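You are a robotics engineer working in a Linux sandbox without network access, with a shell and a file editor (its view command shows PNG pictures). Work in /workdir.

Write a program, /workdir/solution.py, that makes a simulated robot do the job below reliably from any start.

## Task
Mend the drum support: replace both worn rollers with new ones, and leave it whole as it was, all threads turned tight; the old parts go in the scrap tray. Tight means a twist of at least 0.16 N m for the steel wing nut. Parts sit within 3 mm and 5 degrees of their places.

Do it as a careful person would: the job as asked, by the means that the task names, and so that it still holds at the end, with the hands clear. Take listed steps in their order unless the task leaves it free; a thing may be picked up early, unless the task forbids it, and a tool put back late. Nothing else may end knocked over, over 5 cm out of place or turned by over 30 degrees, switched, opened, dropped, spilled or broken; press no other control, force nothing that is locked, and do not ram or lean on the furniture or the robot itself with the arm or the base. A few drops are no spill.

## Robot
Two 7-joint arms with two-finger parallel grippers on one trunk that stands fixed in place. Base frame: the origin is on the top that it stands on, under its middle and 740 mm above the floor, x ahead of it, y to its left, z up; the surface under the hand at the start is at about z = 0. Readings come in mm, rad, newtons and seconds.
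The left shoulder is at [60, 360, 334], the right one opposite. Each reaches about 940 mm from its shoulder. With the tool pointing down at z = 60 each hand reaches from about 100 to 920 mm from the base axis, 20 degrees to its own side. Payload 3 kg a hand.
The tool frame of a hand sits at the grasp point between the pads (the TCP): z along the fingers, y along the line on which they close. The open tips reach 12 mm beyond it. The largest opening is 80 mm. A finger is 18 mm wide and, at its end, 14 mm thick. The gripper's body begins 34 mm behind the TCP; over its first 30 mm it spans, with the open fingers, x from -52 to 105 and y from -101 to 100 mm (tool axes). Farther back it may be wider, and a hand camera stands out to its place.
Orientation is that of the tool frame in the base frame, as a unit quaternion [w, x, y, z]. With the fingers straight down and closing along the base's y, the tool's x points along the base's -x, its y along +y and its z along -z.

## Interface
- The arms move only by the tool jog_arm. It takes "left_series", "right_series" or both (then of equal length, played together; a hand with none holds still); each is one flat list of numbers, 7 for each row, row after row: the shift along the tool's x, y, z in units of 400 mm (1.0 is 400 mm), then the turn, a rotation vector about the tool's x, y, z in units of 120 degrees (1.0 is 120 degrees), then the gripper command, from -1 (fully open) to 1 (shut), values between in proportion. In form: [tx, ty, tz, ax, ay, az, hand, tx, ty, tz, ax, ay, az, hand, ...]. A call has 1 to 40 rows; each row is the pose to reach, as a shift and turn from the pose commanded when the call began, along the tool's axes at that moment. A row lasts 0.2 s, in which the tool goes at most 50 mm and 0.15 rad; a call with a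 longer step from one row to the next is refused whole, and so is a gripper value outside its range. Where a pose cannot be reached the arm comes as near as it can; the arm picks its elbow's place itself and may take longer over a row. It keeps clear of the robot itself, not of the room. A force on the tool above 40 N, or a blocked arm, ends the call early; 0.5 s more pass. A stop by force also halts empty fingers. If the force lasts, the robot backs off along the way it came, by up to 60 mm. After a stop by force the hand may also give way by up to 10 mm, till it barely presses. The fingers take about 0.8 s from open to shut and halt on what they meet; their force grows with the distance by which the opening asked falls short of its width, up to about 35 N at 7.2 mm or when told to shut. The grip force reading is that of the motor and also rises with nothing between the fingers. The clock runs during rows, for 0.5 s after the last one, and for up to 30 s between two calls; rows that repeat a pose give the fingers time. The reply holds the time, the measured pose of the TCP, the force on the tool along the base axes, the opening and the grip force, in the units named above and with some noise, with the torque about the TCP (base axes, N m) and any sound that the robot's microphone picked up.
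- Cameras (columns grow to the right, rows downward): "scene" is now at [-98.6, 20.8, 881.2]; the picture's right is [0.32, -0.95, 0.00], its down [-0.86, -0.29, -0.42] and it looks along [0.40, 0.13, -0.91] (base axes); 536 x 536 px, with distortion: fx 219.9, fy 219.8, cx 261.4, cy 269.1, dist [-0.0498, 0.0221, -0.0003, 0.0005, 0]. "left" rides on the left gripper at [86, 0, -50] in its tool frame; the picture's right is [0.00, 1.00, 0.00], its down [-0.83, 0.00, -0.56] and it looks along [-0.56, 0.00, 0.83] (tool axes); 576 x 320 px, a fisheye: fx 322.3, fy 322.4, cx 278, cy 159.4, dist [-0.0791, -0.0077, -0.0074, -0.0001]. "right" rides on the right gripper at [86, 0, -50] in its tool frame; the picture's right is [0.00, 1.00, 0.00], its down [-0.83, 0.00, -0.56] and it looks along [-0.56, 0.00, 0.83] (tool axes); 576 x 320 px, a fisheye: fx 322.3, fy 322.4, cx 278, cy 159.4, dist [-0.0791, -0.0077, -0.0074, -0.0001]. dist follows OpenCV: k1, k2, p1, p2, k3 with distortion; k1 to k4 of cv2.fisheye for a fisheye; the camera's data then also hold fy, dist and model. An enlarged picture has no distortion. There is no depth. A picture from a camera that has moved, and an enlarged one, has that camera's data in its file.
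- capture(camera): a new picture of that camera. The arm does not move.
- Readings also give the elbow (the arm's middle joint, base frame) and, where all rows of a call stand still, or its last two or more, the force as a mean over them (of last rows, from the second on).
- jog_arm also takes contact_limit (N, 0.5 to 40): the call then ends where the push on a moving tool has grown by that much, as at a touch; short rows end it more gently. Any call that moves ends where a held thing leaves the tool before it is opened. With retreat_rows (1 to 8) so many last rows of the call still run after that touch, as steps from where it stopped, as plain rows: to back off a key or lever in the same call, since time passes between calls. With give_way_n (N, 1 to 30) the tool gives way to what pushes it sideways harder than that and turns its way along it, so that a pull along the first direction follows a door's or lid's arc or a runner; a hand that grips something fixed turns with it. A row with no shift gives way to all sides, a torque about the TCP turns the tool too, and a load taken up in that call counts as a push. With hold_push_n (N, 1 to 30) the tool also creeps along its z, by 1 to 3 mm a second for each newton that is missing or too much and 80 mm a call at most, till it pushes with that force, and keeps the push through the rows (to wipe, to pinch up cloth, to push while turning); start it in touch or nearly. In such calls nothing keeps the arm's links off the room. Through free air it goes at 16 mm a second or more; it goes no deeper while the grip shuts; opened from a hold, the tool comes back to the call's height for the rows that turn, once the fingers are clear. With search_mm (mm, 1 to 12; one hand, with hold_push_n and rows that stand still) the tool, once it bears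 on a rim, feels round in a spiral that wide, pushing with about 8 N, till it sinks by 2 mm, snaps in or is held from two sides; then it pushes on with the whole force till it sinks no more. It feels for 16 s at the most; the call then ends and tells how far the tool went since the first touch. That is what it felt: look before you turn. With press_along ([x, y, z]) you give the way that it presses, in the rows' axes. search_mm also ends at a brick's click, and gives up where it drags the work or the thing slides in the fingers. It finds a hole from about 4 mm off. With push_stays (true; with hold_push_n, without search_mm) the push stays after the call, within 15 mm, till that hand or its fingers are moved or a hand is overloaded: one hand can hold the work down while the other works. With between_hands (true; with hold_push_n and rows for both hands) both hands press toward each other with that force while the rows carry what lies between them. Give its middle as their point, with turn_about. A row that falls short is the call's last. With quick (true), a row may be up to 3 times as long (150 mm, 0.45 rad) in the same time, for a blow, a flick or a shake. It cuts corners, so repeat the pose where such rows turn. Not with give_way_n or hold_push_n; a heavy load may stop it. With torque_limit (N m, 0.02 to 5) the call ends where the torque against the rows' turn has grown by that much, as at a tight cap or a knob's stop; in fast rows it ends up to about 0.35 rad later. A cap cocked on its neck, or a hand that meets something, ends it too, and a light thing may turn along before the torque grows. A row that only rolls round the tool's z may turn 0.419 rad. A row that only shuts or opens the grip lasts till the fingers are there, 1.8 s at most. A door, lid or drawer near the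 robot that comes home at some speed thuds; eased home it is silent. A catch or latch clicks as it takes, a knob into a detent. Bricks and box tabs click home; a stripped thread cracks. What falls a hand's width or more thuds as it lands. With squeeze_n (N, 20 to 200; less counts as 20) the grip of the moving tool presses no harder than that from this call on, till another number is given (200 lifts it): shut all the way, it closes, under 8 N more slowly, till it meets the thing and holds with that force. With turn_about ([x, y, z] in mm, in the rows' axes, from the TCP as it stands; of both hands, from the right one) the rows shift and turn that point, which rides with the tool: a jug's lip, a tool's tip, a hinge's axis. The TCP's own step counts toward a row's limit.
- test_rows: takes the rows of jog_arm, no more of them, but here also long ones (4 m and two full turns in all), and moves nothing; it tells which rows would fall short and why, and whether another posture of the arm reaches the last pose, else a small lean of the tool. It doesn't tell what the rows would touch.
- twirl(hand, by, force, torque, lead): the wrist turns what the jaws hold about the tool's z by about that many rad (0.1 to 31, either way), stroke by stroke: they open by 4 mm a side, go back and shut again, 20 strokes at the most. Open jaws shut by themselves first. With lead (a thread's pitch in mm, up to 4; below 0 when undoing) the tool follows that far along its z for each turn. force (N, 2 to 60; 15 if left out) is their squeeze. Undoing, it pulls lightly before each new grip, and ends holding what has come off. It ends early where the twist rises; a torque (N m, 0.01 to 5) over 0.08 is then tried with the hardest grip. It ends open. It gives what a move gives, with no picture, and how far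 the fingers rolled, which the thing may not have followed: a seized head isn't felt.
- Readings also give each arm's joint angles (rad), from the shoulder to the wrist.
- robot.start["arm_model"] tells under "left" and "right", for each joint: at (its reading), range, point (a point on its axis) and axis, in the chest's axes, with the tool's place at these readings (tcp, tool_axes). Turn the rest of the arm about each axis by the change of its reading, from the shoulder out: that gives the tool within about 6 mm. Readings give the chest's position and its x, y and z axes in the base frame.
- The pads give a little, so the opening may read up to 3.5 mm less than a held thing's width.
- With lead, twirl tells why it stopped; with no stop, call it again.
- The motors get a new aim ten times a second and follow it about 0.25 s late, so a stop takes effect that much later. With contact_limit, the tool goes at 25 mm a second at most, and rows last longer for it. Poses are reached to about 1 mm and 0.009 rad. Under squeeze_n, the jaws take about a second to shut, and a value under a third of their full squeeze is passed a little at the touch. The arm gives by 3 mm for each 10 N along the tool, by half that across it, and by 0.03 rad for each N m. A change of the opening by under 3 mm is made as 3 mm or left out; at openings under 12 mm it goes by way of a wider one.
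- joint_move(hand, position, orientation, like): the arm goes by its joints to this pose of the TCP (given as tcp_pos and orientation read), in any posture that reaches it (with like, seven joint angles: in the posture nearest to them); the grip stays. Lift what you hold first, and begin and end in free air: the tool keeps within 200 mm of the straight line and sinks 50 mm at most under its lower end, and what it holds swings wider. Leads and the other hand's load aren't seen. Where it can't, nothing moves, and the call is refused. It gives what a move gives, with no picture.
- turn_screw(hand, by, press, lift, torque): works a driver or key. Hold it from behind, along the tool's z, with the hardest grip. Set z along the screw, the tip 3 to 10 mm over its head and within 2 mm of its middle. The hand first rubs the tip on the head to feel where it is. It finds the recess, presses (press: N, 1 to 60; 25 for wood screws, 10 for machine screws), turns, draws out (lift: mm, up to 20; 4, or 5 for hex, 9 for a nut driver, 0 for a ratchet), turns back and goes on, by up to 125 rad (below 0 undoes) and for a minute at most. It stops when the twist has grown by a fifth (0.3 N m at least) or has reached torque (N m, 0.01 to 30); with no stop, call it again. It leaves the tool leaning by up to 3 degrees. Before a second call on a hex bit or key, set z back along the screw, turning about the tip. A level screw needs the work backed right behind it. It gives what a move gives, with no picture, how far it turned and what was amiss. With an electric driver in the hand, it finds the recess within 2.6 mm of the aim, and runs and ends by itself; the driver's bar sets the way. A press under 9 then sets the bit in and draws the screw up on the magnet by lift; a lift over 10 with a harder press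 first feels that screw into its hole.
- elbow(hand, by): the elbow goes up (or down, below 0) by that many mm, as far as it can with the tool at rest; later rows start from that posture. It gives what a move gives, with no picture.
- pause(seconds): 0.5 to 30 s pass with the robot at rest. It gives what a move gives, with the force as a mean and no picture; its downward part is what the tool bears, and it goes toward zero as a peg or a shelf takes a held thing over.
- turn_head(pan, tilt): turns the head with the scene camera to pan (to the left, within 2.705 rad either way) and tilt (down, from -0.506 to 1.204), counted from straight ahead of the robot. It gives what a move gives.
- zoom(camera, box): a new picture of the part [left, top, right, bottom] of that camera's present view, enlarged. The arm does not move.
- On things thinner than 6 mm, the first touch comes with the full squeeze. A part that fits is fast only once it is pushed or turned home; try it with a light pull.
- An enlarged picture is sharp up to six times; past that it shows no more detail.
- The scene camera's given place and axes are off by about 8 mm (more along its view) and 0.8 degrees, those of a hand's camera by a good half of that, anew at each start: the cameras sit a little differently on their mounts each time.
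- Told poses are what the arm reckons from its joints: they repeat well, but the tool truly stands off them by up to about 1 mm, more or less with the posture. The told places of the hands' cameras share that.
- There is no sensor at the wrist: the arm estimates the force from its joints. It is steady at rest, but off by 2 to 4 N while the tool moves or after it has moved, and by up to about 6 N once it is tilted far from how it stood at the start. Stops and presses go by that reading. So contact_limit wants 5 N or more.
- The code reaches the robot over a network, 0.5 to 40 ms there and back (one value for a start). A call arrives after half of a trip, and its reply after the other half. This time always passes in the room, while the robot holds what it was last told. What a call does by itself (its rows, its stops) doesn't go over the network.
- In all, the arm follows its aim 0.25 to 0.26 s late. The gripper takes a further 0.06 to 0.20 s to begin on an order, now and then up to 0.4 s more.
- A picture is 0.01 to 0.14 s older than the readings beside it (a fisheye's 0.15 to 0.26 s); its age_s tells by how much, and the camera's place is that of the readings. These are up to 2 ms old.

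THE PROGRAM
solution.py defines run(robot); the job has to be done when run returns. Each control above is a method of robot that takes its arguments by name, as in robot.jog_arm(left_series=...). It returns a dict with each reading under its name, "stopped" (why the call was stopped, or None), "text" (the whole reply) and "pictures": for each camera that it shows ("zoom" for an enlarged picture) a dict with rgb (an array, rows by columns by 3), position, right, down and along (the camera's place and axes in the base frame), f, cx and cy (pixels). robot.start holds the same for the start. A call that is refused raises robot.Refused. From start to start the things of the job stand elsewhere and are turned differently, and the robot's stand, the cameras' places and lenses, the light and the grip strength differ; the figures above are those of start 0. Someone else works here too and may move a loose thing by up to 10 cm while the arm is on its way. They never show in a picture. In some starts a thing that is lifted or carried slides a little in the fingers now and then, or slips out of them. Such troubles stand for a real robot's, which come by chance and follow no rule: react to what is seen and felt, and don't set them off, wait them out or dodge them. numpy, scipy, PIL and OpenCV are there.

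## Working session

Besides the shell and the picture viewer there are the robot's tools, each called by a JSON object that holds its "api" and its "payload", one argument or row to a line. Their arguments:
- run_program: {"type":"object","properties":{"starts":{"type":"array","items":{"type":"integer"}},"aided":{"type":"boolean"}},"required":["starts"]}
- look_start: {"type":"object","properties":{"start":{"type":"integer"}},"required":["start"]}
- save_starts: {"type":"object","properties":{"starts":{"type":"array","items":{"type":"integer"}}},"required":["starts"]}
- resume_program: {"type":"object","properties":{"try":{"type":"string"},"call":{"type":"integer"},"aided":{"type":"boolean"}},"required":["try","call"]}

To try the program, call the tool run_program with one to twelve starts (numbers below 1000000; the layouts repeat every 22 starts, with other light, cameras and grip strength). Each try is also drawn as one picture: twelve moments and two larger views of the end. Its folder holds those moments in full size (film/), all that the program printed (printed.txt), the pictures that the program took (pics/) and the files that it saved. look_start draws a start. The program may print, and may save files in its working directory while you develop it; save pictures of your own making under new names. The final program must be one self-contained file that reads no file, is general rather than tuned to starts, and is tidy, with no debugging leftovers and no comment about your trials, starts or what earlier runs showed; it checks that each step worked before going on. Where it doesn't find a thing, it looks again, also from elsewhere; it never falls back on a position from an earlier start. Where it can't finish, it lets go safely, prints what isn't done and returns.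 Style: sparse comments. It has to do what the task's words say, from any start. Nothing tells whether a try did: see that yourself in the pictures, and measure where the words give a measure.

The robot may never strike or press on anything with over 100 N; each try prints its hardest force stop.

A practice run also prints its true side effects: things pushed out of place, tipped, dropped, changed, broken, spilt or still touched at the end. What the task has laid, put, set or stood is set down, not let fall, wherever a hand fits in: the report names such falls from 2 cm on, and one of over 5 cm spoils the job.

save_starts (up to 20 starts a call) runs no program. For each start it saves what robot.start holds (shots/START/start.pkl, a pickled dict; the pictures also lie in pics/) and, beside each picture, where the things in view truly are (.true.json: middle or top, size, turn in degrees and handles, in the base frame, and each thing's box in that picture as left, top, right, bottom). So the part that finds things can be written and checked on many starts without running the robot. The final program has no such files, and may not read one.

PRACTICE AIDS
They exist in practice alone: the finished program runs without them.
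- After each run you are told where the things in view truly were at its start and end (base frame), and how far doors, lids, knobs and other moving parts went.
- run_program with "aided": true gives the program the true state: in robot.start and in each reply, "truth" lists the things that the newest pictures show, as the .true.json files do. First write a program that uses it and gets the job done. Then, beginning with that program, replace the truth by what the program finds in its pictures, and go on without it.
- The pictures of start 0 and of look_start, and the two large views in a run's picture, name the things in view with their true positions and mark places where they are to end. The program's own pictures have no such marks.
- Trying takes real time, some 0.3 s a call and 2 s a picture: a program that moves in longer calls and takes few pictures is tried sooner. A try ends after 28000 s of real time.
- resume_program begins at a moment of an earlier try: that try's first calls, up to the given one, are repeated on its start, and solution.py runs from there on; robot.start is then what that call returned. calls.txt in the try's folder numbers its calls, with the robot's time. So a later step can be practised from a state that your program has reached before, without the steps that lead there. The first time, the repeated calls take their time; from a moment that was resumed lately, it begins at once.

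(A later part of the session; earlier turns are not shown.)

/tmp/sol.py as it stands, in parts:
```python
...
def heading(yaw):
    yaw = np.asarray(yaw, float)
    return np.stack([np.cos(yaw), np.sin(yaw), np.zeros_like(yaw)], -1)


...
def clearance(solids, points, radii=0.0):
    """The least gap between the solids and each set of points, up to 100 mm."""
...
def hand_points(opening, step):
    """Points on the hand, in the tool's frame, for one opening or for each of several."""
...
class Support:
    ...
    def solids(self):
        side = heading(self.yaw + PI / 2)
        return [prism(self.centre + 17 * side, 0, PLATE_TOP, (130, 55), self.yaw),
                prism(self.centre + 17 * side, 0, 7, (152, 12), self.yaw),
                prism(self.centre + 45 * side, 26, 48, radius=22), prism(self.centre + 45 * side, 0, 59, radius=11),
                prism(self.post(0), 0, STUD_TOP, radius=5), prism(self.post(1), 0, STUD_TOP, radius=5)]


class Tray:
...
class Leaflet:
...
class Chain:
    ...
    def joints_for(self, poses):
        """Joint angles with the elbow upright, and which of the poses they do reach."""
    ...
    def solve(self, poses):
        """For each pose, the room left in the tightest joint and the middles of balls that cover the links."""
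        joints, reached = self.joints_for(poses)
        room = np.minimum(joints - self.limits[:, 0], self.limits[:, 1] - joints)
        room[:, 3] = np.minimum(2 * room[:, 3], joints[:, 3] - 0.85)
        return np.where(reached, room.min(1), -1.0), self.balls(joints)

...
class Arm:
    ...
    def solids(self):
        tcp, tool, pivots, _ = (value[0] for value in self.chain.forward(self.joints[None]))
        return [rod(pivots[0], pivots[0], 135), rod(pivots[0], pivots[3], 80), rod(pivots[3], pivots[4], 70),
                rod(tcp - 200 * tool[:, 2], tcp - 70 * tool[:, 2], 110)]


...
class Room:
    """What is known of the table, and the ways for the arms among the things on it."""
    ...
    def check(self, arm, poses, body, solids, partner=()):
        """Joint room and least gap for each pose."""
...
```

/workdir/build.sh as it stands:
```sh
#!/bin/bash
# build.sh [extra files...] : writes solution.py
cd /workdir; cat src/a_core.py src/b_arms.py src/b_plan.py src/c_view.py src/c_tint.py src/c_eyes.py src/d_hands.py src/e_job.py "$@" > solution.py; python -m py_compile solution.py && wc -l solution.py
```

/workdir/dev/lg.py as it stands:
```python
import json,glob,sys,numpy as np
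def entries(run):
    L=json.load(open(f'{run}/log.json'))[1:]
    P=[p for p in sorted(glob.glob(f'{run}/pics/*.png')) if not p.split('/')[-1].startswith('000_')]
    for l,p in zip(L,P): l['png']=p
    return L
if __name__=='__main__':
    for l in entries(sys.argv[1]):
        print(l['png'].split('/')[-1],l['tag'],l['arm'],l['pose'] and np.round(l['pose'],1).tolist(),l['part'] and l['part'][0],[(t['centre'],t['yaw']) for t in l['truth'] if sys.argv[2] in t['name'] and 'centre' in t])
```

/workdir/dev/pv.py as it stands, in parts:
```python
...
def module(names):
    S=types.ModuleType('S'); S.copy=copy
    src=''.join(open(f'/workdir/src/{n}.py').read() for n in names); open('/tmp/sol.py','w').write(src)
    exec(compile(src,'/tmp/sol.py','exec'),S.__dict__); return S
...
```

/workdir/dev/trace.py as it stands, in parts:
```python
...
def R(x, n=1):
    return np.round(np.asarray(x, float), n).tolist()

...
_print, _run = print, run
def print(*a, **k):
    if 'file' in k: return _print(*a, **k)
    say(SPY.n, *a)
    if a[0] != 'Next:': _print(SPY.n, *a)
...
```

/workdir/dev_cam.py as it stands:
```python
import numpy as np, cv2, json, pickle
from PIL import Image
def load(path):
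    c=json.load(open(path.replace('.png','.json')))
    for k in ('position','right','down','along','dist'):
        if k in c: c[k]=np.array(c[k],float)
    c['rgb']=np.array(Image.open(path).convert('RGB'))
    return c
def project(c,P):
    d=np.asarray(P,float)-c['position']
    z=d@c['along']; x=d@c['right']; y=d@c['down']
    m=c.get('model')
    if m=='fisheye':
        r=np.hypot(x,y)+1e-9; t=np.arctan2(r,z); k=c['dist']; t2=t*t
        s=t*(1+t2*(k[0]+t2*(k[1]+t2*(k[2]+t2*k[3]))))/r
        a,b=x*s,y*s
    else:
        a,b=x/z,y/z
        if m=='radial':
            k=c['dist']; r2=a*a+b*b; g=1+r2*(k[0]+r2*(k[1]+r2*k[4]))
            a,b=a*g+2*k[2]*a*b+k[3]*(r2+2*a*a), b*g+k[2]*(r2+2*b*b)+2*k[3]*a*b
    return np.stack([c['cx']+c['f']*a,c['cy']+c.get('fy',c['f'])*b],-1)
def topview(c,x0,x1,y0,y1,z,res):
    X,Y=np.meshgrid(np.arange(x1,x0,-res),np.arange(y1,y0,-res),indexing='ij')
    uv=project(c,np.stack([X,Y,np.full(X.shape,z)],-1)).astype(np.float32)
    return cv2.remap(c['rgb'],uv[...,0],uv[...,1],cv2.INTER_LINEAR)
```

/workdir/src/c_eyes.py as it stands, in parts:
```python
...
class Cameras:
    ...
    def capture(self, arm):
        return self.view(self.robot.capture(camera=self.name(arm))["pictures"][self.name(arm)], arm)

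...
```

View /workdir/runs/028_start14/film.png

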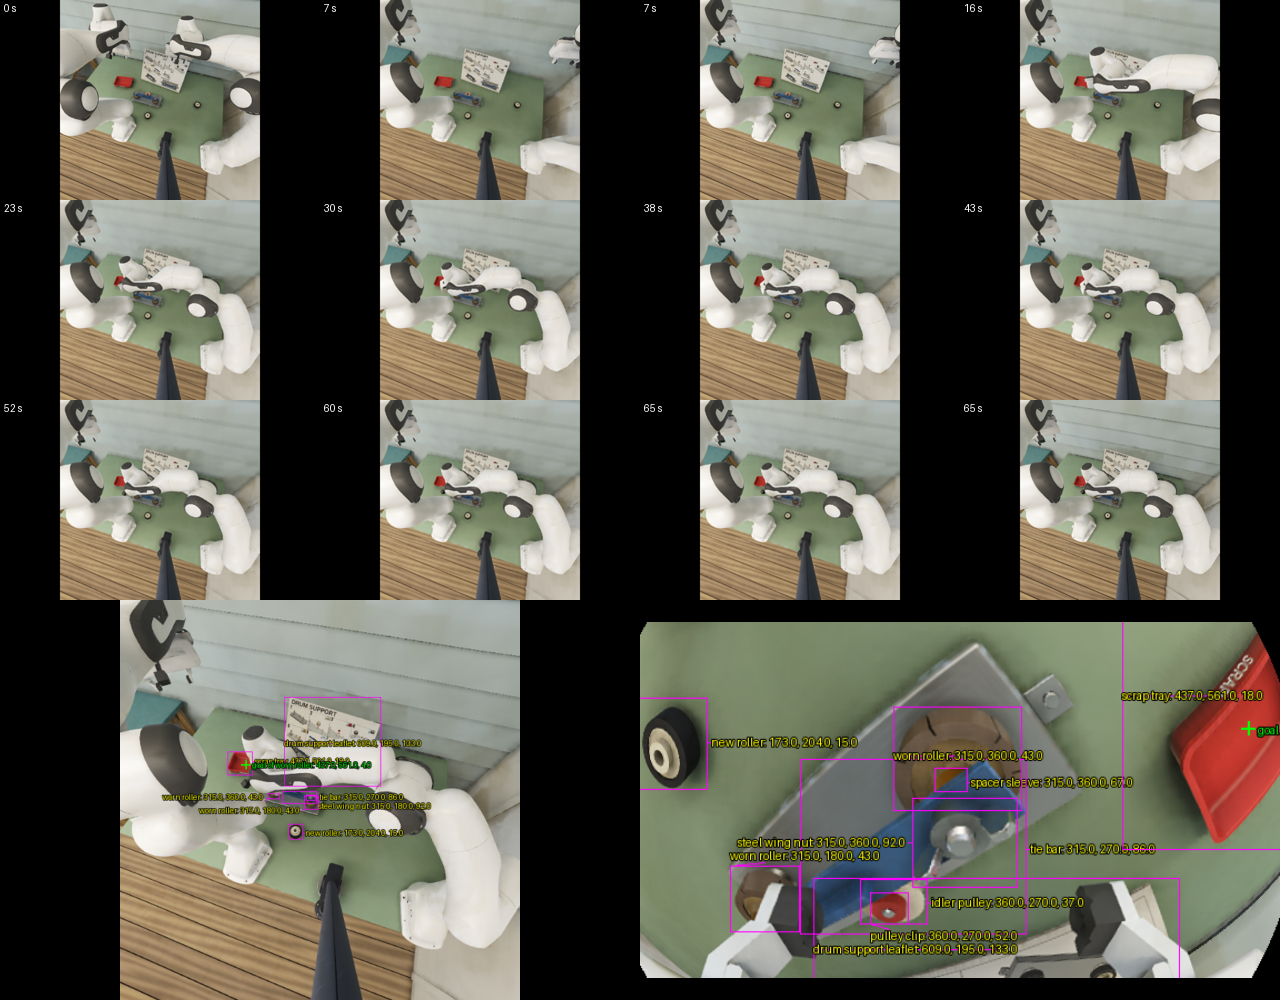

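```bash
cd /workdir && python - <<'E'
import json,numpy as np
L=json.load(open('runs/028_start14/log.json'))
for l in L:
    if l['arm']: print(l['n'],l['arm'],np.round(l['tcp']),np.round(np.array(l['axes'])[:,1],2))
E
ls dev; cat dev/pv.py; ls runs | tail -50; cat src/c_view.py
```

```text
14 right [268. 237. 300.] [-0.48  0.88  0.  ]
18 right [312. 355. 185.] [-0.78  0.63  0.  ]
23 right [312. 355. 134.] [ 0.78 -0.63  0.  ]
29 right [311. 356. 185.] [-0.63 -0.78  0.01]
33 right [312. 356. 135.] [ 0.63  0.78 -0.  ]
barfit.py
cal.py
col.py
col2.py
drops.py
e1.py
e10.py
e11.py
e12.py
e13.py
e14.py
e2.py
e3.py
e4.py
e5.py
e6.py
e7.py
e8.py
e9.py
ed.py
fing.py
kin.py
lg.py
lg2.py
lib0.py
look1.py
meas1.py
meas2.py
meas3.py
mock.py
near.py
old_t_eyes.py
pv.py
rep.py
shapefit.py
surv.py
sus.py
sus2.py
t1.py
t2.py
trace.py
tv.py
import sys,types,json,copy,numpy as np,cv2
sys.path.insert(0,'/workdir'); sys.path.insert(0,'/workdir/dev')
from dev_cam import load
from lg import entries
def module(names):
    S=types.ModuleType('S'); S.copy=copy
    src=''.join(open(f'/workdir/src/{n}.py').read() for n in names); open('/tmp/sol.py','w').write(src)
    exec(compile(src,'/tmp/sol.py','exec'),S.__dict__); return S
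def draw(S,sightings,solids=(),scale=1):
    ims={}
    for view,shape,axes,place in sightings:
        im=ims.setdefault(id(view.rgb),cv2.resize(view.rgb,None,fx=scale,fy=scale))
        p,t=S.seen_edges(view,shape,axes,place,solids)
        for u in view.project(place+p@axes.T): cv2.circle(im,tuple(np.round(((u+.5)*scale-.5)*8).astype(int)),12,(255,0,255),-1,cv2.LINE_AA,3)
    return list(ims.values())
def save(path,ims,cols,scale=1):
    ims=[cv2.resize(i,None,fx=scale,fy=scale,interpolation=cv2.INTER_AREA) for i in ims]
    h=max(i.shape[0] for i in ims); w=max(i.shape[1] for i in ims)
    W=np.zeros((h*((len(ims)+cols-1)//cols),w*cols,3),np.uint8)
    for k,i in enumerate(ims): W[k//cols*h:k//cols*h+i.shape[0],k%cols*w:k%cols*w+i.shape[1]]=i
    cv2.imwrite(path,W[...,::-1])
def view_of(S,l,err=None):
    v=S.View(load(l['png']),l['tcp'],l['axes'],l['width']) if l['arm'] else S.View(load(l['png']))
    return v if err is None else v.corrected(err)
def true_support(S,run):
    t=json.load(open(run+'/log.json'))[0]['truth']; b=[x for x in t if x['name']=='tie bar'][0]; i=[x for x in t if x['name']=='idler pulley'][0]
    yaw=np.radians(b['yaw'])
    if S.heading(yaw+np.pi/2)@(np.array(i['centre'])-b['centre'])<0: yaw+=np.pi
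    n=np.mean([x['centre'] for x in t if x['name'] in('worn roller','tie bar','steel wing nut')],0)
    return S.Support(n,yaw)
005_start0
006_start0
007_start0
008_start0
009_start0
010_start0
011_start0
012_start0
014_start0
015_start20
016_start0
016_start5
017_start0
017_start5
018_start12
019_start0
019_start1
019_start12
019_start14
019_start2
019_start4
020_start21
020_start3
020_start6
020_start7
021_start0
022_start1
022_start2
022_start3
022_start4
022_start5
022_start6
023_start6
024_start2
025_start2
026_start1
026_start10
026_start11
026_start4
026_start6
026_start7
026_start8
026_start9
027_start7
028_start12
028_start13
028_start14
028_start15
028_start16
028_start17


# ---------------------------------------------------------------- pictures

class View:
    """A picture with its camera, and with the pose and opening of the hand that carried it."""

    def __init__(self, picture, tcp=np.zeros(3), tool=np.eye(3), opening=None):
        self.rgb = np.ascontiguousarray(picture["rgb"])
        self.position = np.array(picture["position"], float)
        self.axes = np.column_stack([picture["right"], picture["down"], picture["along"]])
        self.focus = np.array([picture["f"], picture.get("fy", picture["f"])])
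        self.middle = np.array([picture["cx"], picture["cy"]])
        self.model, self.dist = picture.get("model"), picture.get("dist")
        self.tcp, self.tool = np.array(tcp), np.array(tool)
        self.hand = [] if opening is None else [placed(hand_solid(opening), tcp, tool)]
        self.cache = {}

    def corrected(self, error):
        """The same picture, with the camera shifted and turned along the tool's axes."""
        view = copy.copy(self)
        view.position = self.position + self.tool @ error[:3]
        view.axes = rotation(self.tool @ error[3:]) @ self.axes
        return view

    def project(self, points):
        x, y, z = np.moveaxis((points - self.position) @ self.axes, -1, 0)
        k = self.dist
        if self.model == "fisheye":
            r = np.hypot(x, y) + 1e-9
            t = np.minimum(np.arctan2(r, z), 1.35)
            scale = t * (1 + t ** 2 * (k[0] + t ** 2 * (k[1] + t ** 2 * (k[2] + t ** 2 * k[3])))) / r
        else:
            scale = 1 / np.maximum(z, 1e-3)
            if self.model == "radial":
                r2 = np.minimum((x * x + y * y) * scale ** 2, 9)
                scale = scale * (1 + r2 * (k[0] + r2 * (k[1] + r2 * k[4])))
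        return np.stack([x * scale, y * scale], -1) * self.focus + self.middle

    def shows(self, points, solids=(), start=3.0):
        """Which of the points are in the picture and not behind the hand or a solid."""
        pixels = self.project(points)
        seen = ((pixels > 3) & (pixels < np.array(self.rgb.shape[1::-1]) - 4)).all(-1)
        for solid in (*self.hand, *solids):
            near = points[seen]
            if len(near):
                far = min(np.linalg.norm(near - self.position, axis=1).max() - 45, 320)
                probe = near[0] + unit(self.position - near[0]) * np.arange(0, far, 10)[:, None]
                steps = np.arange(start, far, 3.0)
                close = np.interp(steps, np.arange(0, far, 10), solid(probe)) < np.linalg.norm(near - near[0], axis=1).max() + 15
                if close.any():
                    seen[seen] = unblocked(solid, near, self.position, steps[close])
        return seen

    def scale(self, point):
        """Pixels to the mm at that point."""
        return self.focus[0] / np.linalg.norm(point - self.position)

    def toward(self, point, radius, pitch):
        """A small plain view aimed at the point, with pitch mm to a pixel; and the places that its pixels show."""
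        along = unit(point - self.position)
        right = unit(np.cross(self.axes[:, 1], along))
        down, marks = np.cross(along, right), span(radius, pitch)
        plane = point + marks[:, None, None] * down + marks[:, None] * right
        smooth = cv2.GaussianBlur(self.rgb, (0, 0), max(0.1, 0.4 * pitch * self.scale(point)))
        rgb = cv2.remap(smooth, self.project(plane).astype(np.float32), None, cv2.INTER_LINEAR, borderMode=cv2.BORDER_REPLICATE)
        return View(dict(rgb=rgb, position=self.position, right=right, down=down, along=along, cx=len(marks) // 2,
                         cy=len(marks) // 2, f=np.linalg.norm(point - self.position) / pitch)), plane

    def normals(self, points, tangents):
        """Pixels of edge points, and the directions across the edges there."""
        pixels = self.project(points)
        return pixels, unit(self.project(points + 0.1 * tangents) - pixels)[..., ::-1] * (1, -1)

    def gradients(self, blur):
        """The colour structure tensor, scaled so that a step reads as the square of its log contrast."""
        blur = 0.7 * 1.5 ** max(0, round(math.log(blur / 0.7, 1.5)))
        if blur not in self.cache:
            image = cv2.GaussianBlur(np.log(self.rgb.astype(np.float32) + 12), (0, 0), blur)
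            gy, gx = np.gradient(image * np.float32(2.5 * math.hypot(blur, 0.8)), axis=(0, 1))
            self.cache[blur] = np.dstack([gx * gx, gx * gy, gy * gy]).reshape(*image.shape, 3).mean(-1)
        return self.cache[blur]


def sample(image, pixels):
    flat = pixels.reshape(-1, 2).astype(np.float32)
    values = cv2.remap(image, np.resize(flat, (len(flat) // 1024 + 1, 1024, 2)), None, cv2.INTER_LINEAR)
    return values.reshape(-1, *image.shape[2:])[:len(flat)].reshape(pixels.shape[:-1] + image.shape[2:])


def edge_response(tensor, normals):
    """The contrast across edges with these normals, and from 0 to 1 how much each looks like an edge."""
    x, y = normals[..., 0], normals[..., 1]
    across = np.maximum(tensor[..., 0] * x * x + 2 * tensor[..., 1] * x * y + tensor[..., 2] * y * y, 0)
    along = np.maximum(tensor[..., 0] + tensor[..., 2] - across, 0)
    return np.sqrt(across), across / (across + 5 * along + 0.08 ** 2)


# ---------------------------------------------------------------- laying shapes on the edges in pictures

def edge_maps(view, point, radius, pitch, solids):
    """A small view toward the point, and for eight directions how near each of its pixels is to such an edge."""
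    small, plane = view.toward(point, radius, pitch)
    tensor = small.gradients(0.7)
    pixels = grid(*[np.arange(len(plane))] * 2)[:, ::-1].reshape(*plane.shape[:2], 2)
    seen = view.shows(plane[::3, ::3].reshape(-1, 3), solids, start=16).reshape(plane[::3, ::3].shape[:2])
    seen = cv2.resize(seen.astype(np.uint8), plane.shape[:2], interpolation=cv2.INTER_NEAREST) > 0
    maps = []
    for normal in heading(np.arange(8) * PI / 8)[:, :2]:
        size, sure = edge_response(tensor, normal)
        size = size.astype(np.float32)
        ridge = (size >= sample(size, pixels + normal)) & (size >= sample(size, pixels - normal))
        near = cv2.GaussianBlur(cv2.dilate((sure * ridge).astype(np.float32), np.ones((3, 3))), (0, 0), 0.9)
        maps.append(np.where(seen, near - 0.5 * cv2.GaussianBlur(near, (0, 0), 5), 0.2))
    return small, np.array(maps, np.float32)


def search(views, shape, turns, centre, shifts, pitch, solids=()):
    """How well the shape matches with each of the turns and its middle at each of the shifts from centre."""
    scores = np.zeros((len(turns), len(shifts)))
    rows = np.vstack([shifts.T, np.ones(len(shifts))]).astype(np.float32)
    for view in views:
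        small, maps = edge_maps(view, centre, 1.15 * shape.radius + np.linalg.norm(shifts, axis=1).max(), pitch, solids)
        points, seen = shape.edges((view.position - centre) @ turns + shape.middle)
        points = centre + (points - shape.middle) @ turns.swapaxes(1, 2)
        pixels, normals = small.normals(points, shape.tangents @ turns.swapaxes(1, 2))
        layers = np.round(np.arctan2(normals[..., 1], normals[..., 0]) * 8 / PI).astype(np.int32) % 8
        slopes = np.stack([small.project(points + step) - pixels for step in np.eye(3)] + [pixels + 0.5], -1).astype(np.float32)
        side = maps.shape[1]
        for i in range(len(turns)):
            u, v = np.clip(slopes[i, seen[i]].swapaxes(0, 1) @ rows, 0, side - 1).astype(np.int32)
            scores[i] += maps.take((layers[i, seen[i], None] * side + v) * side + u).sum(0) / (seen[i].sum() + 10)
    return scores / len(views)


def seen_edges(view, shape, axes, place, solids):
    """The edge points of a shape that the view shows, and their tangents, in the shape's own frame."""
    points, seen = (value[0] for value in shape.edges((view.position - place)[None] @ axes))
    seen[seen] = view.shows(place + points[seen] @ axes.T, solids)
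    return points[seen], shape.tangents[seen]


def nearest_edges(view, points, tangents, reach):
    """For each point: its pixel, its normal, how far along that the picture has an edge, and how surely."""
    pixels, normals = view.normals(points, tangents)
    length = max(reach * view.scale(points.mean(0)), 1.5)
    steps = np.linspace(-1, 1, 25)
    trail = pixels[:, None] + normals[:, None] * length * steps[:, None]
    size, sure = edge_response(sample(view.gradients(length / 7), trail), normals[:, None])
    before, here, after = size[:, :-2], size[:, 1:-1], size[:, 2:]
    sure = sure[:, 1:-1] * ((here >= before) & (here > after))
    best = np.arange(len(points)), (sure * here ** 0.3 * np.exp(-2 * steps[1:-1] ** 2)).argmax(1)
    peak = (after - before)[best] / np.maximum(2 * (2 * here - before - after)[best], 1e-9)
    return pixels, normals, length * (steps[1:-1][best[1]] + np.clip(peak, -1, 1) / 12), sure[best]


def fit_edges(sightings, spread, reaches, solids=(), start=None):
    """Find the parameters that lay shapes on the edges in pictures, and a score from 0 to 1.

    sightings(parameters) lists (view, shape, axes, place); the parameters are 0, give or take spread.
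    """
    spread = np.array(spread, float)
    found = np.zeros(len(spread)) if start is None else start
    for reach in reaches:
        nudged = [sightings(found + 0.001 * step) for step in np.diag(spread)]
        slopes, errors, weights = [], [], []
        for i, (view, shape, axes, place) in enumerate(sightings(found)):
            points, tangents = seen_edges(view, shape, axes, place, solids)
            if len(points) < 5:
                continue
            world = place + points @ axes.T
            pixels, normals, error, sure = nearest_edges(view, world, tangents @ axes.T, reach)
            moved = np.array([other.project(at + points @ turned.T) for other, _, turned, at in (each[i] for each in nudged)])
            slopes.append(((moved - pixels) * normals).sum(-1).T / 0.001 / view.scale(world.mean(0)))
            errors.append(error / view.scale(world.mean(0)))
            weights.append(sure)
        if not slopes:
            return found, 0.0
        slopes, errors, weights = np.vstack(slopes), np.concatenate(errors), np.concatenate(weights)
        step = np.zeros(len(spread))
        for tolerance in (0.8, 0.5, 0.3, 0.2):
            weighted = slopes.T * weights / ((errors - slopes @ step) ** 2 + (tolerance * reach) ** 2) / 4
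            step = np.linalg.solve(weighted @ slopes + np.eye(len(step)), weighted @ errors - found / spread)
        found = found + step * spread
    miss = (errors - slopes @ step) / (0.5 * reaches[-1])
    return found, float((weights * np.exp(-miss ** 2)).sum() / (len(miss) + 20))


def match(views, shape, turns, centre, shifts, spread, solids=(), pitch=1.0, tries=3, frame=np.eye(3), finest=1.0):
    """Search for a shape and refine the best matches. A list of (score, axes, place), best first.

    spread is the play of its middle and of its turn along the frame's axes.
    """
    scores = search(views, shape, turns, centre, shifts, pitch, solids)
    results = []
    for _ in range(tries):
        i, j = np.unravel_index(scores.argmax(), scores.shape)
        alike = np.linalg.norm(turns - turns[i], axis=(1, 2)) < 0.55
        scores[np.ix_(alike, np.linalg.norm(shifts - shifts[j], axis=1) < 5 * pitch)] = -1

        def sightings(change):
            axes = rotation(frame @ change[3:]) @ turns[i]
            place = centre + shifts[j] + frame @ change[:3] - axes @ shape.middle
            return [(view, shape, axes, place) for view in views]
        change, score = fit_edges(sightings, spread, np.geomspace(3 * pitch, finest, 5), solids)
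        results.append((score, *sightings(change)[0][2:]))
        if scores.max() < 0:
            break
    return sorted(results, key=lambda result: -result[0])


def calibrate(sights, support):
    """From views of the support's ends, each (view, post): where it stands, the camera's error, and a score."""
    stack = stack_shape()
    spread = np.array([20, 20, 0.05, 6, 6, 6, 0.008, 0.008, 0.008])

    def sightings(found):
        true = Support(support.centre[:2] + found[:2], support.yaw + found[2])
        return [(view.corrected(found[3:]), stack, spin(true.yaw + PI * (1 - post)), true.post(post)) for view, post in sights]

    def apparent(view, axes, place):
        return (place + stack.middle - view.position) @ view.axes
    seen = []
    for view, _, axes, place in sightings(np.zeros(9)):
        shifts = grid(span(30, 2.5), span(30, 2.5), [0]) + grid([0], [0], span(12, 6))[:, None] @ view.axes.T
        turns = spin(span(0.1, 0.05)) @ axes
        _, axes, place = match([view], stack, turns, place + stack.middle, shifts.reshape(-1, 3), [5, 5, 5, 0.01, 0.01, 0.05], pitch=1.3)[0]
        seen.append(apparent(view, axes, place))

    def misses(found):
        now = [apparent(view, axes, place) for view, _, axes, place in sightings(found)]
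        return np.concatenate([((np.array(now) - seen) * (1, 1, 0.5)).ravel(), found / spread])
    first = least_squares(misses, np.zeros(9), loss="soft_l1", x_scale=spread).x
    found, score = fit_edges(sightings, spread, (2.5, 2, 1.5, 1.2, 1.2), start=first)
    return Support(support.centre[:2] + found[:2], support.yaw + found[2]), found[3:], score


def any_turns(kind):
    """Turns that cover every way in which a small part can lie."""
    count = 130
    z = 1 - (np.arange(count) + 0.5) / count * (1 if kind.round else 2)
    angles = np.column_stack([np.arange(count) * 2.39996, np.arccos(z), np.zeros(count)])
    turns = Rotation.from_euler("ZYZ", angles).as_matrix()
    return turns if kind.round else (turns[:, None] @ spin(np.arange(9) * PI / 9)).reshape(-1, 3, 3)
```

```bash
cd /workdir && cat dev/mock.py | head -80; ls shots/14; cat dev/lg2.py
```

```text
import sys,os,json,pickle,time,math,types,io,contextlib,traceback
import numpy as np
from scipy.spatial.transform import Rotation as Rot
S=types.ModuleType('S')
exec(compile(''.join(open(f'/workdir/src/{n}.py').read() for n in ('a_core','b_plan','t_eyes','d_job')),'/tmp/sol.py','exec'),S.__dict__)
open('/tmp/sol.py','w').write(''.join(open(f'/workdir/src/{n}.py').read() for n in ('a_core','b_plan','t_eyes','d_job')))
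S.json=types.SimpleNamespace(dump=lambda *a:None)
W={'steel wing nut':19.7,'tie bar':5.8,'spacer sleeve':20.3,'worn roller':57.4,'new roller':57.4}
SEAT={'steel wing nut':90,'tie bar':76,'spacer sleeve':58,'worn roller':28,'new roller':28}
class Robot:
    class Refused(Exception): pass
    def __init__(s,n,jitter=0):
        s.start=pickle.load(open(f'/workdir/shots/{n}/start.pkl','rb'))
        s.th=json.load(open(f'/workdir/shots/{n}/pics/000_scene.true.json'))['things']; s.start['truth']=s.th
        s.posts=[np.array(t['centre'][:2]) for t in s.th if t['name']=='worn roller']; s.posts.append(sum(s.posts)/2)
        s.tray=[dict(centre=t['top']) for t in s.th if t['name']=='drum scrap'][0]
        s.st={}; s.calls=0; s.log=[]
        for h in ('left','right'):
            q=s.start[h+'_orientation']
            s.st[h]=dict(p=np.array(s.start[h+'_tcp_pos']),R=Rot.from_quat([*q[1:],q[0]]).as_matrix(),w=80,held=None,yaw=0.0,chain=S.Chain(s.start['arm_model'][h],np.array(s.start['chest position'])),q=np.array(s.start[h+'_joint angles']))
        for t in s.th:
            if t['name']=='steel wing nut': t['turn']=0.0
    def reply(s,stopped=None,text=''):
        s.calls+=1; r=dict(stopped=stopped,text=text,clock=0,truth=json.loads(json.dumps(s.th)))
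        for h,a in s.st.items():
            q=Rot.from_matrix(a['R']).as_quat(); p=a['p'].copy(); t=a['held']
            if t and t.get('turn') is not None: p[2]=95.5+t['turn']*1.5/6.283
            r.update({h+'_tcp_pos':p,h+'_orientation':[q[3],*q[:3]],h+'_gripper_width':a['w'],h+'_joint angles':a['q']})
        return r
    def capture(s,**k): return s.reply()
    zoom=capture; elbow=capture; pause=capture
    def test_rows(s,**k): return s.reply()
    def jog_arm(s,**k):
        h='left' if 'left_series' in k else 'right'; a=s.st[h]; rows=np.array(k[h+'_series']).reshape(-1,7); assert len(rows)<=40
        p0,R0=a['p'].copy(),a['R'].copy(); stop=None
        for r in rows:
            p=p0+R0@r[:3]*400; R=R0@Rot.from_rotvec(r[3:6]*2.0944).as_matrix(); w=40*(1-r[6])
            rv=Rot.from_matrix(a['R'].T@R).as_rotvec(); assert np.linalg.norm(p-a['p'])<=50 and (np.linalg.norm(rv)<=.15 or (abs(rv[2])<.419 and np.linalg.norm(rv[:2])<.01)),(p-a['p'],rv)
            dy=S.wrap(math.atan2(R[1,1],R[0,1])-math.pi/2-a['yaw']); t=a['held']
            if t and w>W[t['name']]: a['held']=t=None
            if t:
                if t.get('turn') is not None:
                    if t['turn']+dy<-0.01: stop='the torque grew'; break
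                    t['turn']+=dy; t['centre'][2]=92+t['turn']*1.5/6.283
                    if t['turn']>12*math.pi-.01: t['turn']=None
                if t.get('turn') is None:
                    c=p+S.spin(a['yaw']+dy)@a['off']; on=min(np.linalg.norm(c[:2]-x) for x in s.posts)<3
                    floor=SEAT[t['name']] if on else (4 if np.linalg.norm(c[:2]-s.tray['centre'][:2])<50 else 0); hh=t['size'][2]/2
                    if c[2]-hh<floor-.3 and p[2]<a['p'][2]:
                        assert 'contact_limit' in k,'crash'
                        p[2]+=floor-(c[2]-hh); c[2]=floor+hh; stop="on the row's line"
                        if on and 'nut' in t['name']: t['turn']=12*math.pi-.02
                    t['centre']=c.tolist(); t['foot_top_z']=[c[2]-hh,c[2]+hh]
                t['yaw']+=math.degrees(dy)
            a['p'],a['R']=p,R; a['yaw']+=dy; a['q']=np.array([0,0,0,0,0,0,a['yaw']*a['chain'].senses[1]])
            if not t:
                a['w']=w
                for t in s.th:
                    if t['name'] in W and w<W[t['name']] and np.linalg.norm(p[:2]-t['centre'][:2])<5 and (abs(p[2]-t['centre'][2]-5)<9 or (t.get('turn') is not None and p[2]<108)):
                        a['held']=t; a['w']=W[t['name']]; a['off']=(t['centre']-p)@S.spin(a['yaw']); s.log.append((h[0],t['name'][-6:])); break
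            if stop: break
        lean=math.asin(a['R'][2,0]); a['q']=a['chain'].joints_for(np.array([[*a['p'],a['yaw'],lean]]))[0][0]
        return s.reply(stop)
if __name__=='__main__':
    os.chdir('/tmp')
    for n in map(int,sys.argv[1:]):
        r=Robot(n); t=time.process_time(); o=io.StringIO()
        with contextlib.redirect_stdout(o):
            try: S.run(r)
            except Exception: print('Not done',traceback.format_exc())
        L=o.getvalue(); bad=[l for l in L.split('\n') if l.startswith(('setback','worker'))]
        print(n,r.calls,'calls',round(time.process_time()-t),'s',bad,L[L.find('Not done'):] if 'Not done' in L else 'OK',''.join(x[0] for x in r.log if x[1]=='roller'))
        if len(sys.argv)==2: print(L)
pics
start.pkl
import json,glob,sys,numpy as np
def entries(run):
    L=json.load(open(f'{run}/log.json'))
    P=[p for p in sorted(glob.glob(f'{run}/pics/*.png'),key=lambda p:int(p.split('/')[-1].split('_')[0])) if not p.split('/')[-1].startswith('000_')]
    for l,p in zip(L,P): l['png']=p
    return L
def pic(run,n): return [l for l in entries(run) if l['n']==n][0]
if __name__=='__main__':
    print(' '.join(pic(sys.argv[1],int(n))['png'] for n in sys.argv[2:]))
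```

```bash
cd /workdir && cat > dev/p14.py <<'E'
import sys,pickle; sys.path.insert(0,'dev')
from pv import *
import lg2
S=module(['a_core','b_arms','b_plan','c_view','c_tint','c_eyes','d_hands','e_job'])
class Rb: pass
r=Rb(); r.start=pickle.load(open('shots/14/start.pkl','rb'))
L,Rr=S.Arm(r,'left'),S.Arm(r,'right')
room=S.Room([L,Rr]); room.support=S.Support((312,266),np.radians(270)); room.tray=S.Tray((431,550),np.radians(100)); y=np.radians(263)
room.leaflet=S.Leaflet(np.array([516,204,0])-5*S.heading(y+np.pi/2),y)
for yaw in (0.9,-2.25,2.46,-0.67):
  for z in (135,185,260,330):
    p=np.array([[312,356,z,yaw,0]])
    rm,balls=Rr.chain.solve(p)
    print(yaw,z,rm.round(2),room.check(Rr,p,S.hand_points(80,30),room.solids())[1].round(), 'trunk balls',S.clearance(room.trunk,balls,15).round(),'solids balls',S.clearance(room.solids(),balls,68).round(), Rr.chain.joints_for(p)[0].round(2))
print(Rr.chain.limits)
for yaw in np.arange(-3,3,.5):
    for yy in (356,300,250,176):
        p=np.array([[312,yy,135,yaw,0]]); a=room.check(Rr,p,S.hand_points(80,30),room.solids()); print(yaw,yy,a[0].round(2),a[1].round(),end=' | ')
    print()
E
python dev/p14.py; grep -n "elbow" runs/028_start14/calls.txt | head -3
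```

```text
0.9 135 [0.36] [45.] trunk balls [81.] solids balls [100.] [[1.23 0.9  0.   1.21 0.   1.03 0.33]]
0.9 185 [0.34] [76.] trunk balls [81.] solids balls [100.] [[1.23 0.83 0.   1.19 0.   1.12 0.33]]
0.9 260 [0.25] [76.] trunk balls [100.] solids balls [100.] [[1.23 0.77 0.   1.1  0.   1.27 0.33]]
0.9 330 [0.07] [80.] trunk balls [100.] solids balls [100.] [[1.23 0.77 0.   0.92 0.   1.45 0.33]]
-2.25 135 [-1.41] [-99.] trunk balls [81.] solids balls [100.] [[1.23 0.9  0.   1.21 0.   1.03 3.48]]
-2.25 185 [-1.41] [-99.] trunk balls [81.] solids balls [100.] [[1.23 0.83 0.   1.19 0.   1.12 3.48]]
-2.25 260 [-1.41] [-99.] trunk balls [100.] solids balls [100.] [[1.23 0.77 0.   1.1  0.   1.27 3.48]]
-2.25 330 [-1.41] [-99.] trunk balls [100.] solids balls [100.] [[1.23 0.77 0.   0.92 0.   1.45 3.48]]
2.46 135 [0.36] [45.] trunk balls [81.] solids balls [100.] [[ 1.23  0.9   0.    1.21  0.    1.03 -1.23]]
2.46 185 [0.34] [81.] trunk balls [81.] solids balls [100.] [[ 1.23  0.83  0.    1.19  0.    1.12 -1.23]]
2.46 260 [0.25] [95.] trunk balls [100.] solids balls [100.] [[ 1.23  0.77  0.    1.1   0.    1.27 -1.23]]
2.46 330 [0.07] [98.] trunk balls [100.] solids balls [100.] [[ 1.23  0.77  0.    0.92  0.    1.45 -1.23]]
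-0.67 135 [0.17] [45.] trunk balls [81.] solids balls [100.] [[1.23 0.9  0.   1.21 0.   1.03 1.9 ]]
-0.67 185 [0.17] [81.] trunk balls [81.] solids balls [100.] [[1.23 0.83 0.   1.19 0.   1.12 1.9 ]]
-0.67 260 [0.17] [91.] trunk balls [100.] solids balls [100.] [[1.23 0.77 0.   1.1  0.   1.27 1.9 ]]
-0.67 330 [0.07] [91.] trunk balls [100.] solids balls [100.] [[1.23 0.77 0.   0.92 0.   1.45 1.9 ]]
[[-2.86234  2.86234]
 [-1.72788  1.72788]
 [-2.86234  2.86234]
 [ 0.10472  3.03687]
 [-2.86234  2.86234]
 [-0.57596  3.12414]
 [-3.64774  2.07694]]
-3.0 356 [-2.16] [-99.] | -3.0 300 [-2.13] [-99.] | -3.0 250 [-2.1] [-99.] | -3.0 176 [-2.05] [-99.] | 
-2.5 356 [-1.66] [-99.] | -2.5 300 [-1.63] [-99.] | -2.5 250 [-1.6] [-99.] | -2.5 176 [-1.55] [-99.] | 
-2.0 356 [-1.16] [-99.] | -2.0 300 [-1.13] [-99.] | -2.0 250 [-1.1] [-99.] | -2.0 176 [-1.05] [-99.] | 
-1.5 356 [-0.66] [-99.] | -1.5 300 [-0.63] [-99.] | -1.5 250 [-0.6] [-99.] | -1.5 176 [-0.55] [-99.] | 
-1.0 356 [-0.16] [-99.] | -1.0 300 [-0.13] [-99.] | -1.0 250 [-0.1] [-99.] | -1.0 176 [-0.05] [-99.] | 
-0.5 356 [0.34] [45.] | -0.5 300 [0.37] [30.] | -0.5 250 [0.4] [35.] | -0.5 176 [0.45] [45.] | 
0.0 356 [0.36] [45.] | 0.0 300 [0.69] [27.] | 0.0 250 [0.9] [31.] | 0.0 176 [0.95] [45.] | 
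0.5 356 [0.36] [45.] | 0.5 300 [0.69] [30.] | 0.5 250 [0.93] [35.] | 0.5 176 [1.21] [45.] | 
1.0 356 [0.36] [45.] | 1.0 300 [0.69] [43.] | 1.0 250 [0.93] [55.] | 1.0 176 [1.21] [45.] | 
1.5 356 [0.36] [45.] | 1.5 300 [0.69] [60.] | 1.5 250 [0.93] [64.] | 1.5 176 [1.21] [45.] | 
2.0 356 [0.36] [45.] | 2.0 300 [0.69] [48.] | 2.0 250 [0.93] [60.] | 2.0 176 [1.21] [45.] | 
2.5 356 [0.36] [45.] | 2.5 300 [0.69] [33.] | 2.5 250 [0.93] [40.] | 2.5 176 [1.21] [45.] | 
15:15 20.5 s elbow
19:19 24.4 s elbow
24:24 32.4 s elbow
```

```bash
cd /workdir && sed -n '/DROP 180/,/REFUSED 226/p' runs/028_start16/trace.txt; sed -n 205,226p runs/028_start16/calls.txt; cat runs/028_start16/printed.txt | head; echo; sed -n '/^351 Next/,$p' runs/028_start13/trace.txt | cut -c1-200
```

```text
  DROP 180 wing nut [280.0, 118.0, 132.0, -1.0, 0.0]
182 Setback: the wing nut slipped out of the left hand
182 Next: find the wing nut
  examine 194 3 [277.0, 113.0, 98.0] credit 1.2 [280.0, 118.0, 101.0] tilt 0
  examine 194 2 [45.0, 32.0, 10.0] credit 0.79 [32.0, 43.0, 18.0] tilt 40
  examine 194 2 [488.0, 229.0, 10.0] credit 1.09 [480.0, 227.0, 0.0] tilt 104
  examine 194 3 [249.0, 120.0, 63.0] credit 0.65 [264.0, 122.0, 65.0] tilt 114
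  examine 194 2 [13.0, 53.0, 10.0] credit 0.79 [32.0, 43.0, 17.0] tilt 40
  examine 194 2 [29.0, 48.0, 10.0] credit 0.75 [26.0, 43.0, 15.0] tilt 41
  examine 194 2 [413.0, 304.0, 10.0] credit 0.65 [418.0, 287.0, 11.0] tilt 116
  examine 205 3 [280.0, 118.0, 101.0] credit 1.79 [279.0, 118.0, 101.0] tilt 1
  inspect 205 True [279.5, 118.1, 101.3] tilt 0 err [0.5, 1.1, 0.3] true tilt 0 post 1
205 Next: take off the wing nut
  closed 211 left [279.55, 118.12, 104.81, -0.81, 0.0] 19.6
212 Setback: the wing nut is not safe in the hand: it has turned in the jaws
  lower 213 89.7
216 Next: find the wing nut
  REFUSED 223 jog_arm row 1 steps farther than a row can; nothing moved
223 Setback: the left arm refused a move: row 1 steps farther than a row can; nothing moved
223 Next: find the wing nut
  REFUSED 226 jog_arm row 1 steps farther than a row can; nothing moved
205 364.5 s zoom
206 370.5 s elbow
207 370.5 s test_rows
208 374.4 s jog_arm
209 375.3 s jog_arm
210 377.0 s jog_arm
211 378.1 s jog_arm
212 379.6 s jog_arm
213 380.6 s jog_arm
214 381.5 s jog_arm
215 382.6 s jog_arm
216 383.4 s jog_arm
217 383.6 s test_rows
218 389.1 s jog_arm
219 390.2 s jog_arm
220 390.2 s capture
221 391.2 s elbow
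222 391.2 s test_rows
223 392.2 s elbow
224 392.3 s test_rows
225 393.3 s elbow
226 393.3 s test_rows
182 Setback: the wing nut slipped out of the left hand
212 Setback: the wing nut is not safe in the hand: it has turned in the jaws
223 Setback: the left arm refused a move: row 1 steps farther than a row can; nothing moved
226 Setback: the left arm refused a move: row 1 steps farther than a row can; nothing moved
229 Setback: the left arm refused a move: row 1 steps farther than a row can; nothing moved
232 Setback: the left arm refused a move: row 1 steps farther than a row can; nothing moved
235 Setback: the left arm refused a move: row 1 steps farther than a row can; nothing moved
238 Setback: the left arm refused a move: row 1 steps farther than a row can; nothing moved
241 Setback: the left arm refused a move: row 1 steps farther than a row can; nothing moved
244 Setback: the left arm refused a move: row 1 steps farther than a row can; nothing moved

351 Next: stand the wing nut on the table
  closed 357 left [197.46, -96.66, 16.82, -2.4, 0.8] 41.7
  DROP 358 wing nut [197.0, -97.0, 120.0, -2.0, 1.0]
  SOUND 359 heard: thud
360 Setback: the wing nut slipped out of the left hand
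361 Stopped: the left arm fell short of a pose.
361 Not done: find the wing nut; take off the tie bar; take off the sleeve; take off the sleeve; take off the worn roller; take off the worn roller; put the worn roller in the scrap tray; put the worn
```

View /workdir/runs/028_start16/film.png

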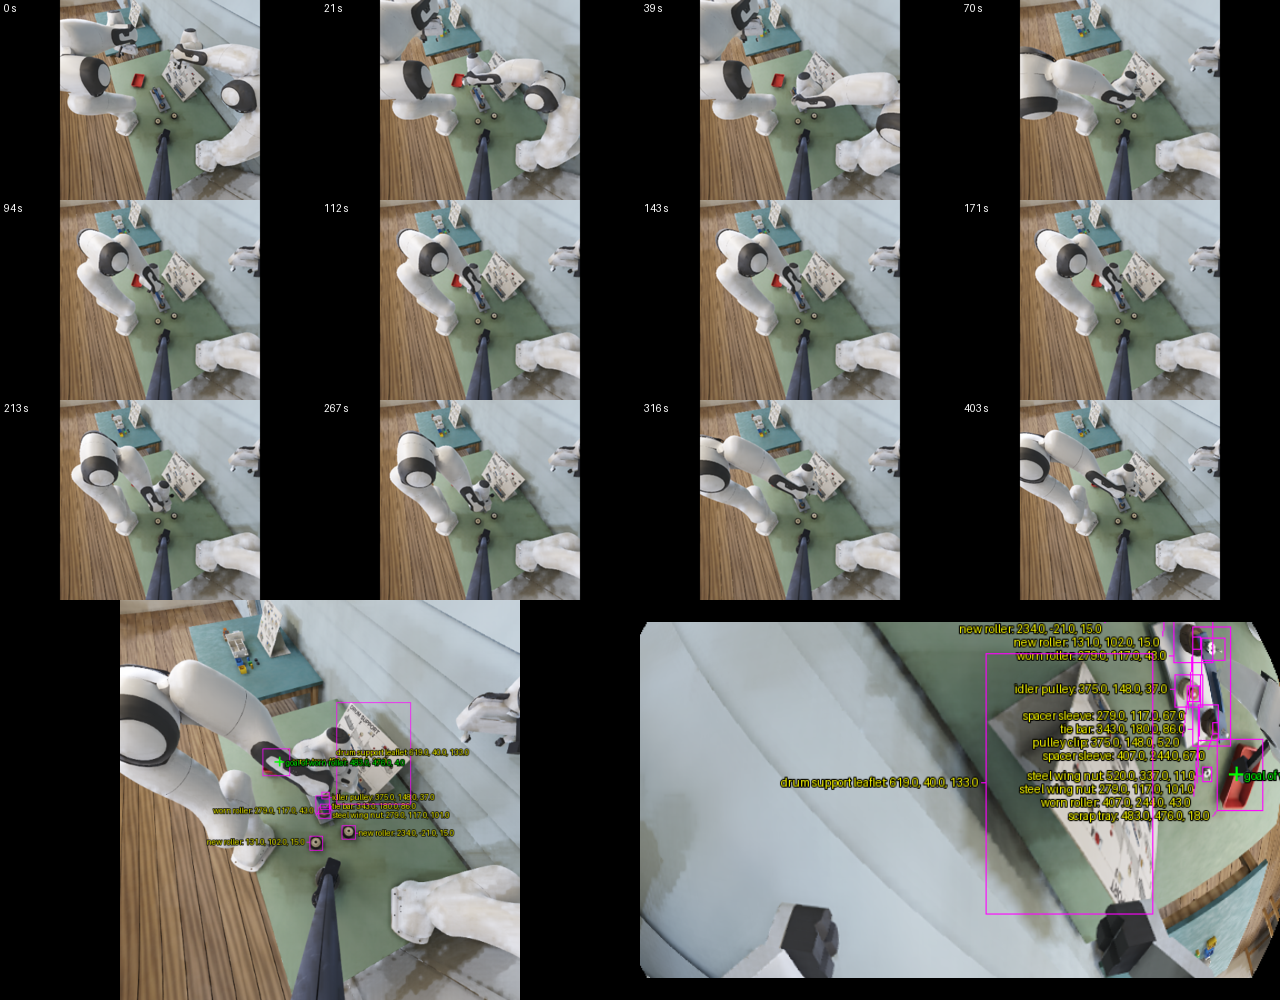

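```bash
cd /workdir && cat dev/e14.py | head -40; head -c 1500 runs/028_start16/solution.py | tail -c 100; ls runs/028_start16; python - <<'E'
import json,numpy as np
L=json.load(open('runs/028_start16/log.json'))
for l in L:
    if l['arm'] and l['n']>170: print(l['n'],l['arm'],np.round(l['tcp']),np.round(np.array(l['axes']).T,2).tolist())
E
```

```text
def experiment(robot):
    arm = Arm(robot, 'left'); arm.opening = 0
    def show():
        r = robot.pause(seconds=1.0); arm.read(r)
        yaw = math.atan2(arm.axes[1, 1], arm.axes[0, 1])
        t = truth_of(NUT, arm.tcp) if robot.capture(camera='left') else None
        return f"{math.degrees(yaw):.0f}/{r['left_wrist_torque'][2]:.2f}/{arm.width}/{t and t.get('turn', t.get('yaw'))}"
    out = [show()]
    for k in range(24):
        arm.move(arm.pose + (0, 0, 0, 0.06, 0), rest=1); out.append(show())
    _print('hand yaw/Tz/width/nut yaw:', ' '.join(out))
turn Rotation.from_rotvec(vector).as_matrix()


def tool_axes(pose):
    pose = np.asarray(pose, flocalls.txt
film
film.png
log.json
pics
printed.txt
solution.py
trace.txt
186 left [324. 123. 200.] [[0.99, 0.11, 0.0], [0.11, -0.99, -0.0], [-0.0, 0.0, -1.0]]
190 left [252.  83. 200.] [[-0.63, -0.78, -0.0], [-0.78, 0.63, 0.0], [-0.0, 0.0, -1.0]]
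194 left [311. 186. 200.] [[-0.48, 0.88, -0.0], [0.88, 0.48, -0.0], [0.0, -0.0, -1.0]]
197 left [279. 118. 156.] [[-0.48, 0.88, -0.0], [0.88, 0.48, -0.0], [0.0, -0.0, -1.0]]
200 left [280. 118. 156.] [[0.96, -0.28, -0.0], [-0.28, -0.96, -0.0], [-0.0, 0.0, -1.0]]
205 left [280. 118. 156.] [[-0.63, -0.78, -0.0], [-0.78, 0.63, 0.0], [-0.0, 0.0, -1.0]]
220 left [324. 114. 201.] [[1.0, -0.05, -0.0], [-0.05, -1.0, -0.01], [-0.0, 0.01, -1.0]]
```

```bash
cd /workdir && cat > dev/e15.py <<'E'
def experiment(robot):
    def show(tag, r):
        _print(tag, R(r['left_tcp_pos']), R(r['left_orientation'],3), R(r['left_joint angles'],2), r['left_gripper_width'], R(r['left_force']), R(r['left_wrist_torque'],2), r.get('stopped'), '|', r['text'][:300].replace('\n',' / '))
    show('start', robot.start)
    r = robot.capture(camera='left'); _print([t for t in r['truth'] if 'nut' in t['name']])
    for i in range(2):
        show('elbow', robot.elbow(hand='left', by=200))
E
./build.sh dev/trace.py dev/e15.py
```

```text
2164 solution.py
```

{"api": "resume_program", "payload": {
  "try": "028_start16",
  "call": 212,
  "aided": true
}}

```text
start 16: the program ran to its end; ended at 381 s after 3 calls; force stops 0; side effects: drum nut is still touched; picture: runs/029_start16/film.png
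truly, at the start (base frame, mm): new roller middle [234.0, -21.0, 15.0], turned 103.0 degrees; spacer sleeve middle [407.0, 244.0, 67.0], turned -135.0 degrees; new roller middle [131.0, 102.0, 15.0], turned -25.0 degrees; spacer sleeve middle [279.0, 117.0, 67.0], turned -135.0 degrees; tie bar middle [343.0, 180.0, 86.0], turned -135.0 degrees; idler pulley middle [375.0, 148.0, 37.0], turned -135.0 degrees; steel wing nut middle [407.0, 244.0, 92.0], turned -135.0 degrees; steel wing nut middle [279.0, 117.0, 92.0], turned -135.0 degrees; pulley clip middle [375.0, 148.0, 52.0], turned -135.0 degrees; worn roller middle [407.0, 244.0, 43.0], turned -135.0 degrees; worn roller middle [279.0, 117.0, 43.0], turned -135.0 degrees; drum scrap top [483.0, 476.0, 4.0], turned -167.0 degrees; drum support leaflet middle [619.0, 40.0, 133.0], turned -129.0 degrees; scrap tray middle [483.0, 476.0, 18.0], turned -167.0 degrees
truly, at the end (base frame, mm): new roller middle [234.0, -21.0, 15.0], turned 103.0 degrees; spacer sleeve middle [407.0, 244.0, 67.0], turned -135.0 degrees; new roller middle [131.0, 102.0, 15.0], turned -25.0 degrees; spacer sleeve middle [279.0, 117.0, 67.0], turned -135.0 degrees; tie bar middle [343.0, 180.0, 86.0], turned -135.0 degrees; idler pulley middle [375.0, 148.0, 37.0], turned -135.0 degrees; steel wing nut middle [520.0, 337.0, 11.0], turned -122.0 degrees; steel wing nut middle [279.0, 117.0, 101.0], turned -67.0 degrees; pulley clip middle [375.0, 148.0, 52.0], turned -135.0 degrees; worn roller middle [407.0, 244.0, 43.0], turned -135.0 degrees; worn roller middle [279.0, 117.0, 43.0], turned -135.0 degrees; drum scrap top [483.0, 476.0, 4.0], turned -167.0 degrees; drum support leaflet middle [619.0, 40.0, 133.0], turned -129.0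 degrees; scrap tray middle [483.0, 476.0, 18.0], turned -167.0 degrees
start [279.1, 116.9, 105.2] [0.001, 0.056, 0.998, 0.002] [0.72, -0.1, 0.13, 2.95, 0.03, 0.29, 0.7] 35.2 [1.7, -0.1, 0.5] [0.03, 0.03, -4.87] None | clock: 379.6 / left_tcp_pos: [279.1, 116.9, 105.2] / left_orientation: [0.001, 0.056, 0.998, 0.002] / left_force: [1.7, -0.1, 0.5] / left_wrist_torque: [0.03, 0.03, -4.87] / left_gripper_width: 35.2 / left_grip_force: 40.7 / left_joint angles: [0.721, -0.099, 0.129, 2.951, 0.031, 0.29, 0.705] / left_elbow: [90.0, 3
[{'name': 'steel wing nut', 'centre': [520.0, 337.0, 11.0], 'size': [43.0, 22.0, 22.0], 'yaw': -122.0, 'tilt': 0, 'foot_top_z': [0.0, 22.0]}, {'name': 'steel wing nut', 'centre': [279.0, 117.0, 101.0], 'size': [43.0, 22.0, 22.0], 'yaw': -67.0, 'tilt': 0, 'foot_top_z': [90.0, 112.0]}]
elbow [279.1, 116.9, 105.2] [0.0, 0.056, 0.998, 0.003] [0.72, -0.1, 0.13, 2.95, 0.03, 0.3, 0.71] 35.2 [1.2, -2.7, -0.6] [0.01, 0.04, -4.88] None | clock: 380.5 / left_tcp_pos: [279.1, 116.9, 105.2] / left_orientation: [0.0, 0.056, 0.998, 0.003] / left_force: [1.2, -2.7, -0.6] / left_wrist_torque: [0.01, 0.04, -4.88] / left_gripper_width: 35.2 / left_grip_force: 40.7 / left_joint angles: [0.719, -0.099, 0.129, 2.95, 0.03, 0.295, 0.709] / left_elbow: [90.9, 319
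elbow [279.1, 116.9, 105.2] [0.0, 0.056, 0.998, 0.004] [0.72, -0.1, 0.13, 2.95, 0.03, 0.3, 0.71] 35.2 [1.2, -2.9, -0.3] [0.05, 0.07, -4.87] None | clock: 381.3 / left_tcp_pos: [279.1, 116.9, 105.2] / left_orientation: [0.0, 0.056, 0.998, 0.004] / left_force: [1.2, -2.9, -0.3] / left_wrist_torque: [0.05, 0.07, -4.87] / left_gripper_width: 35.2 / left_grip_force: 40.8 / left_joint angles: [0.719, -0.099, 0.129, 2.948, 0.028, 0.297, 0.71] / left_elbow: [90.9, 31
```

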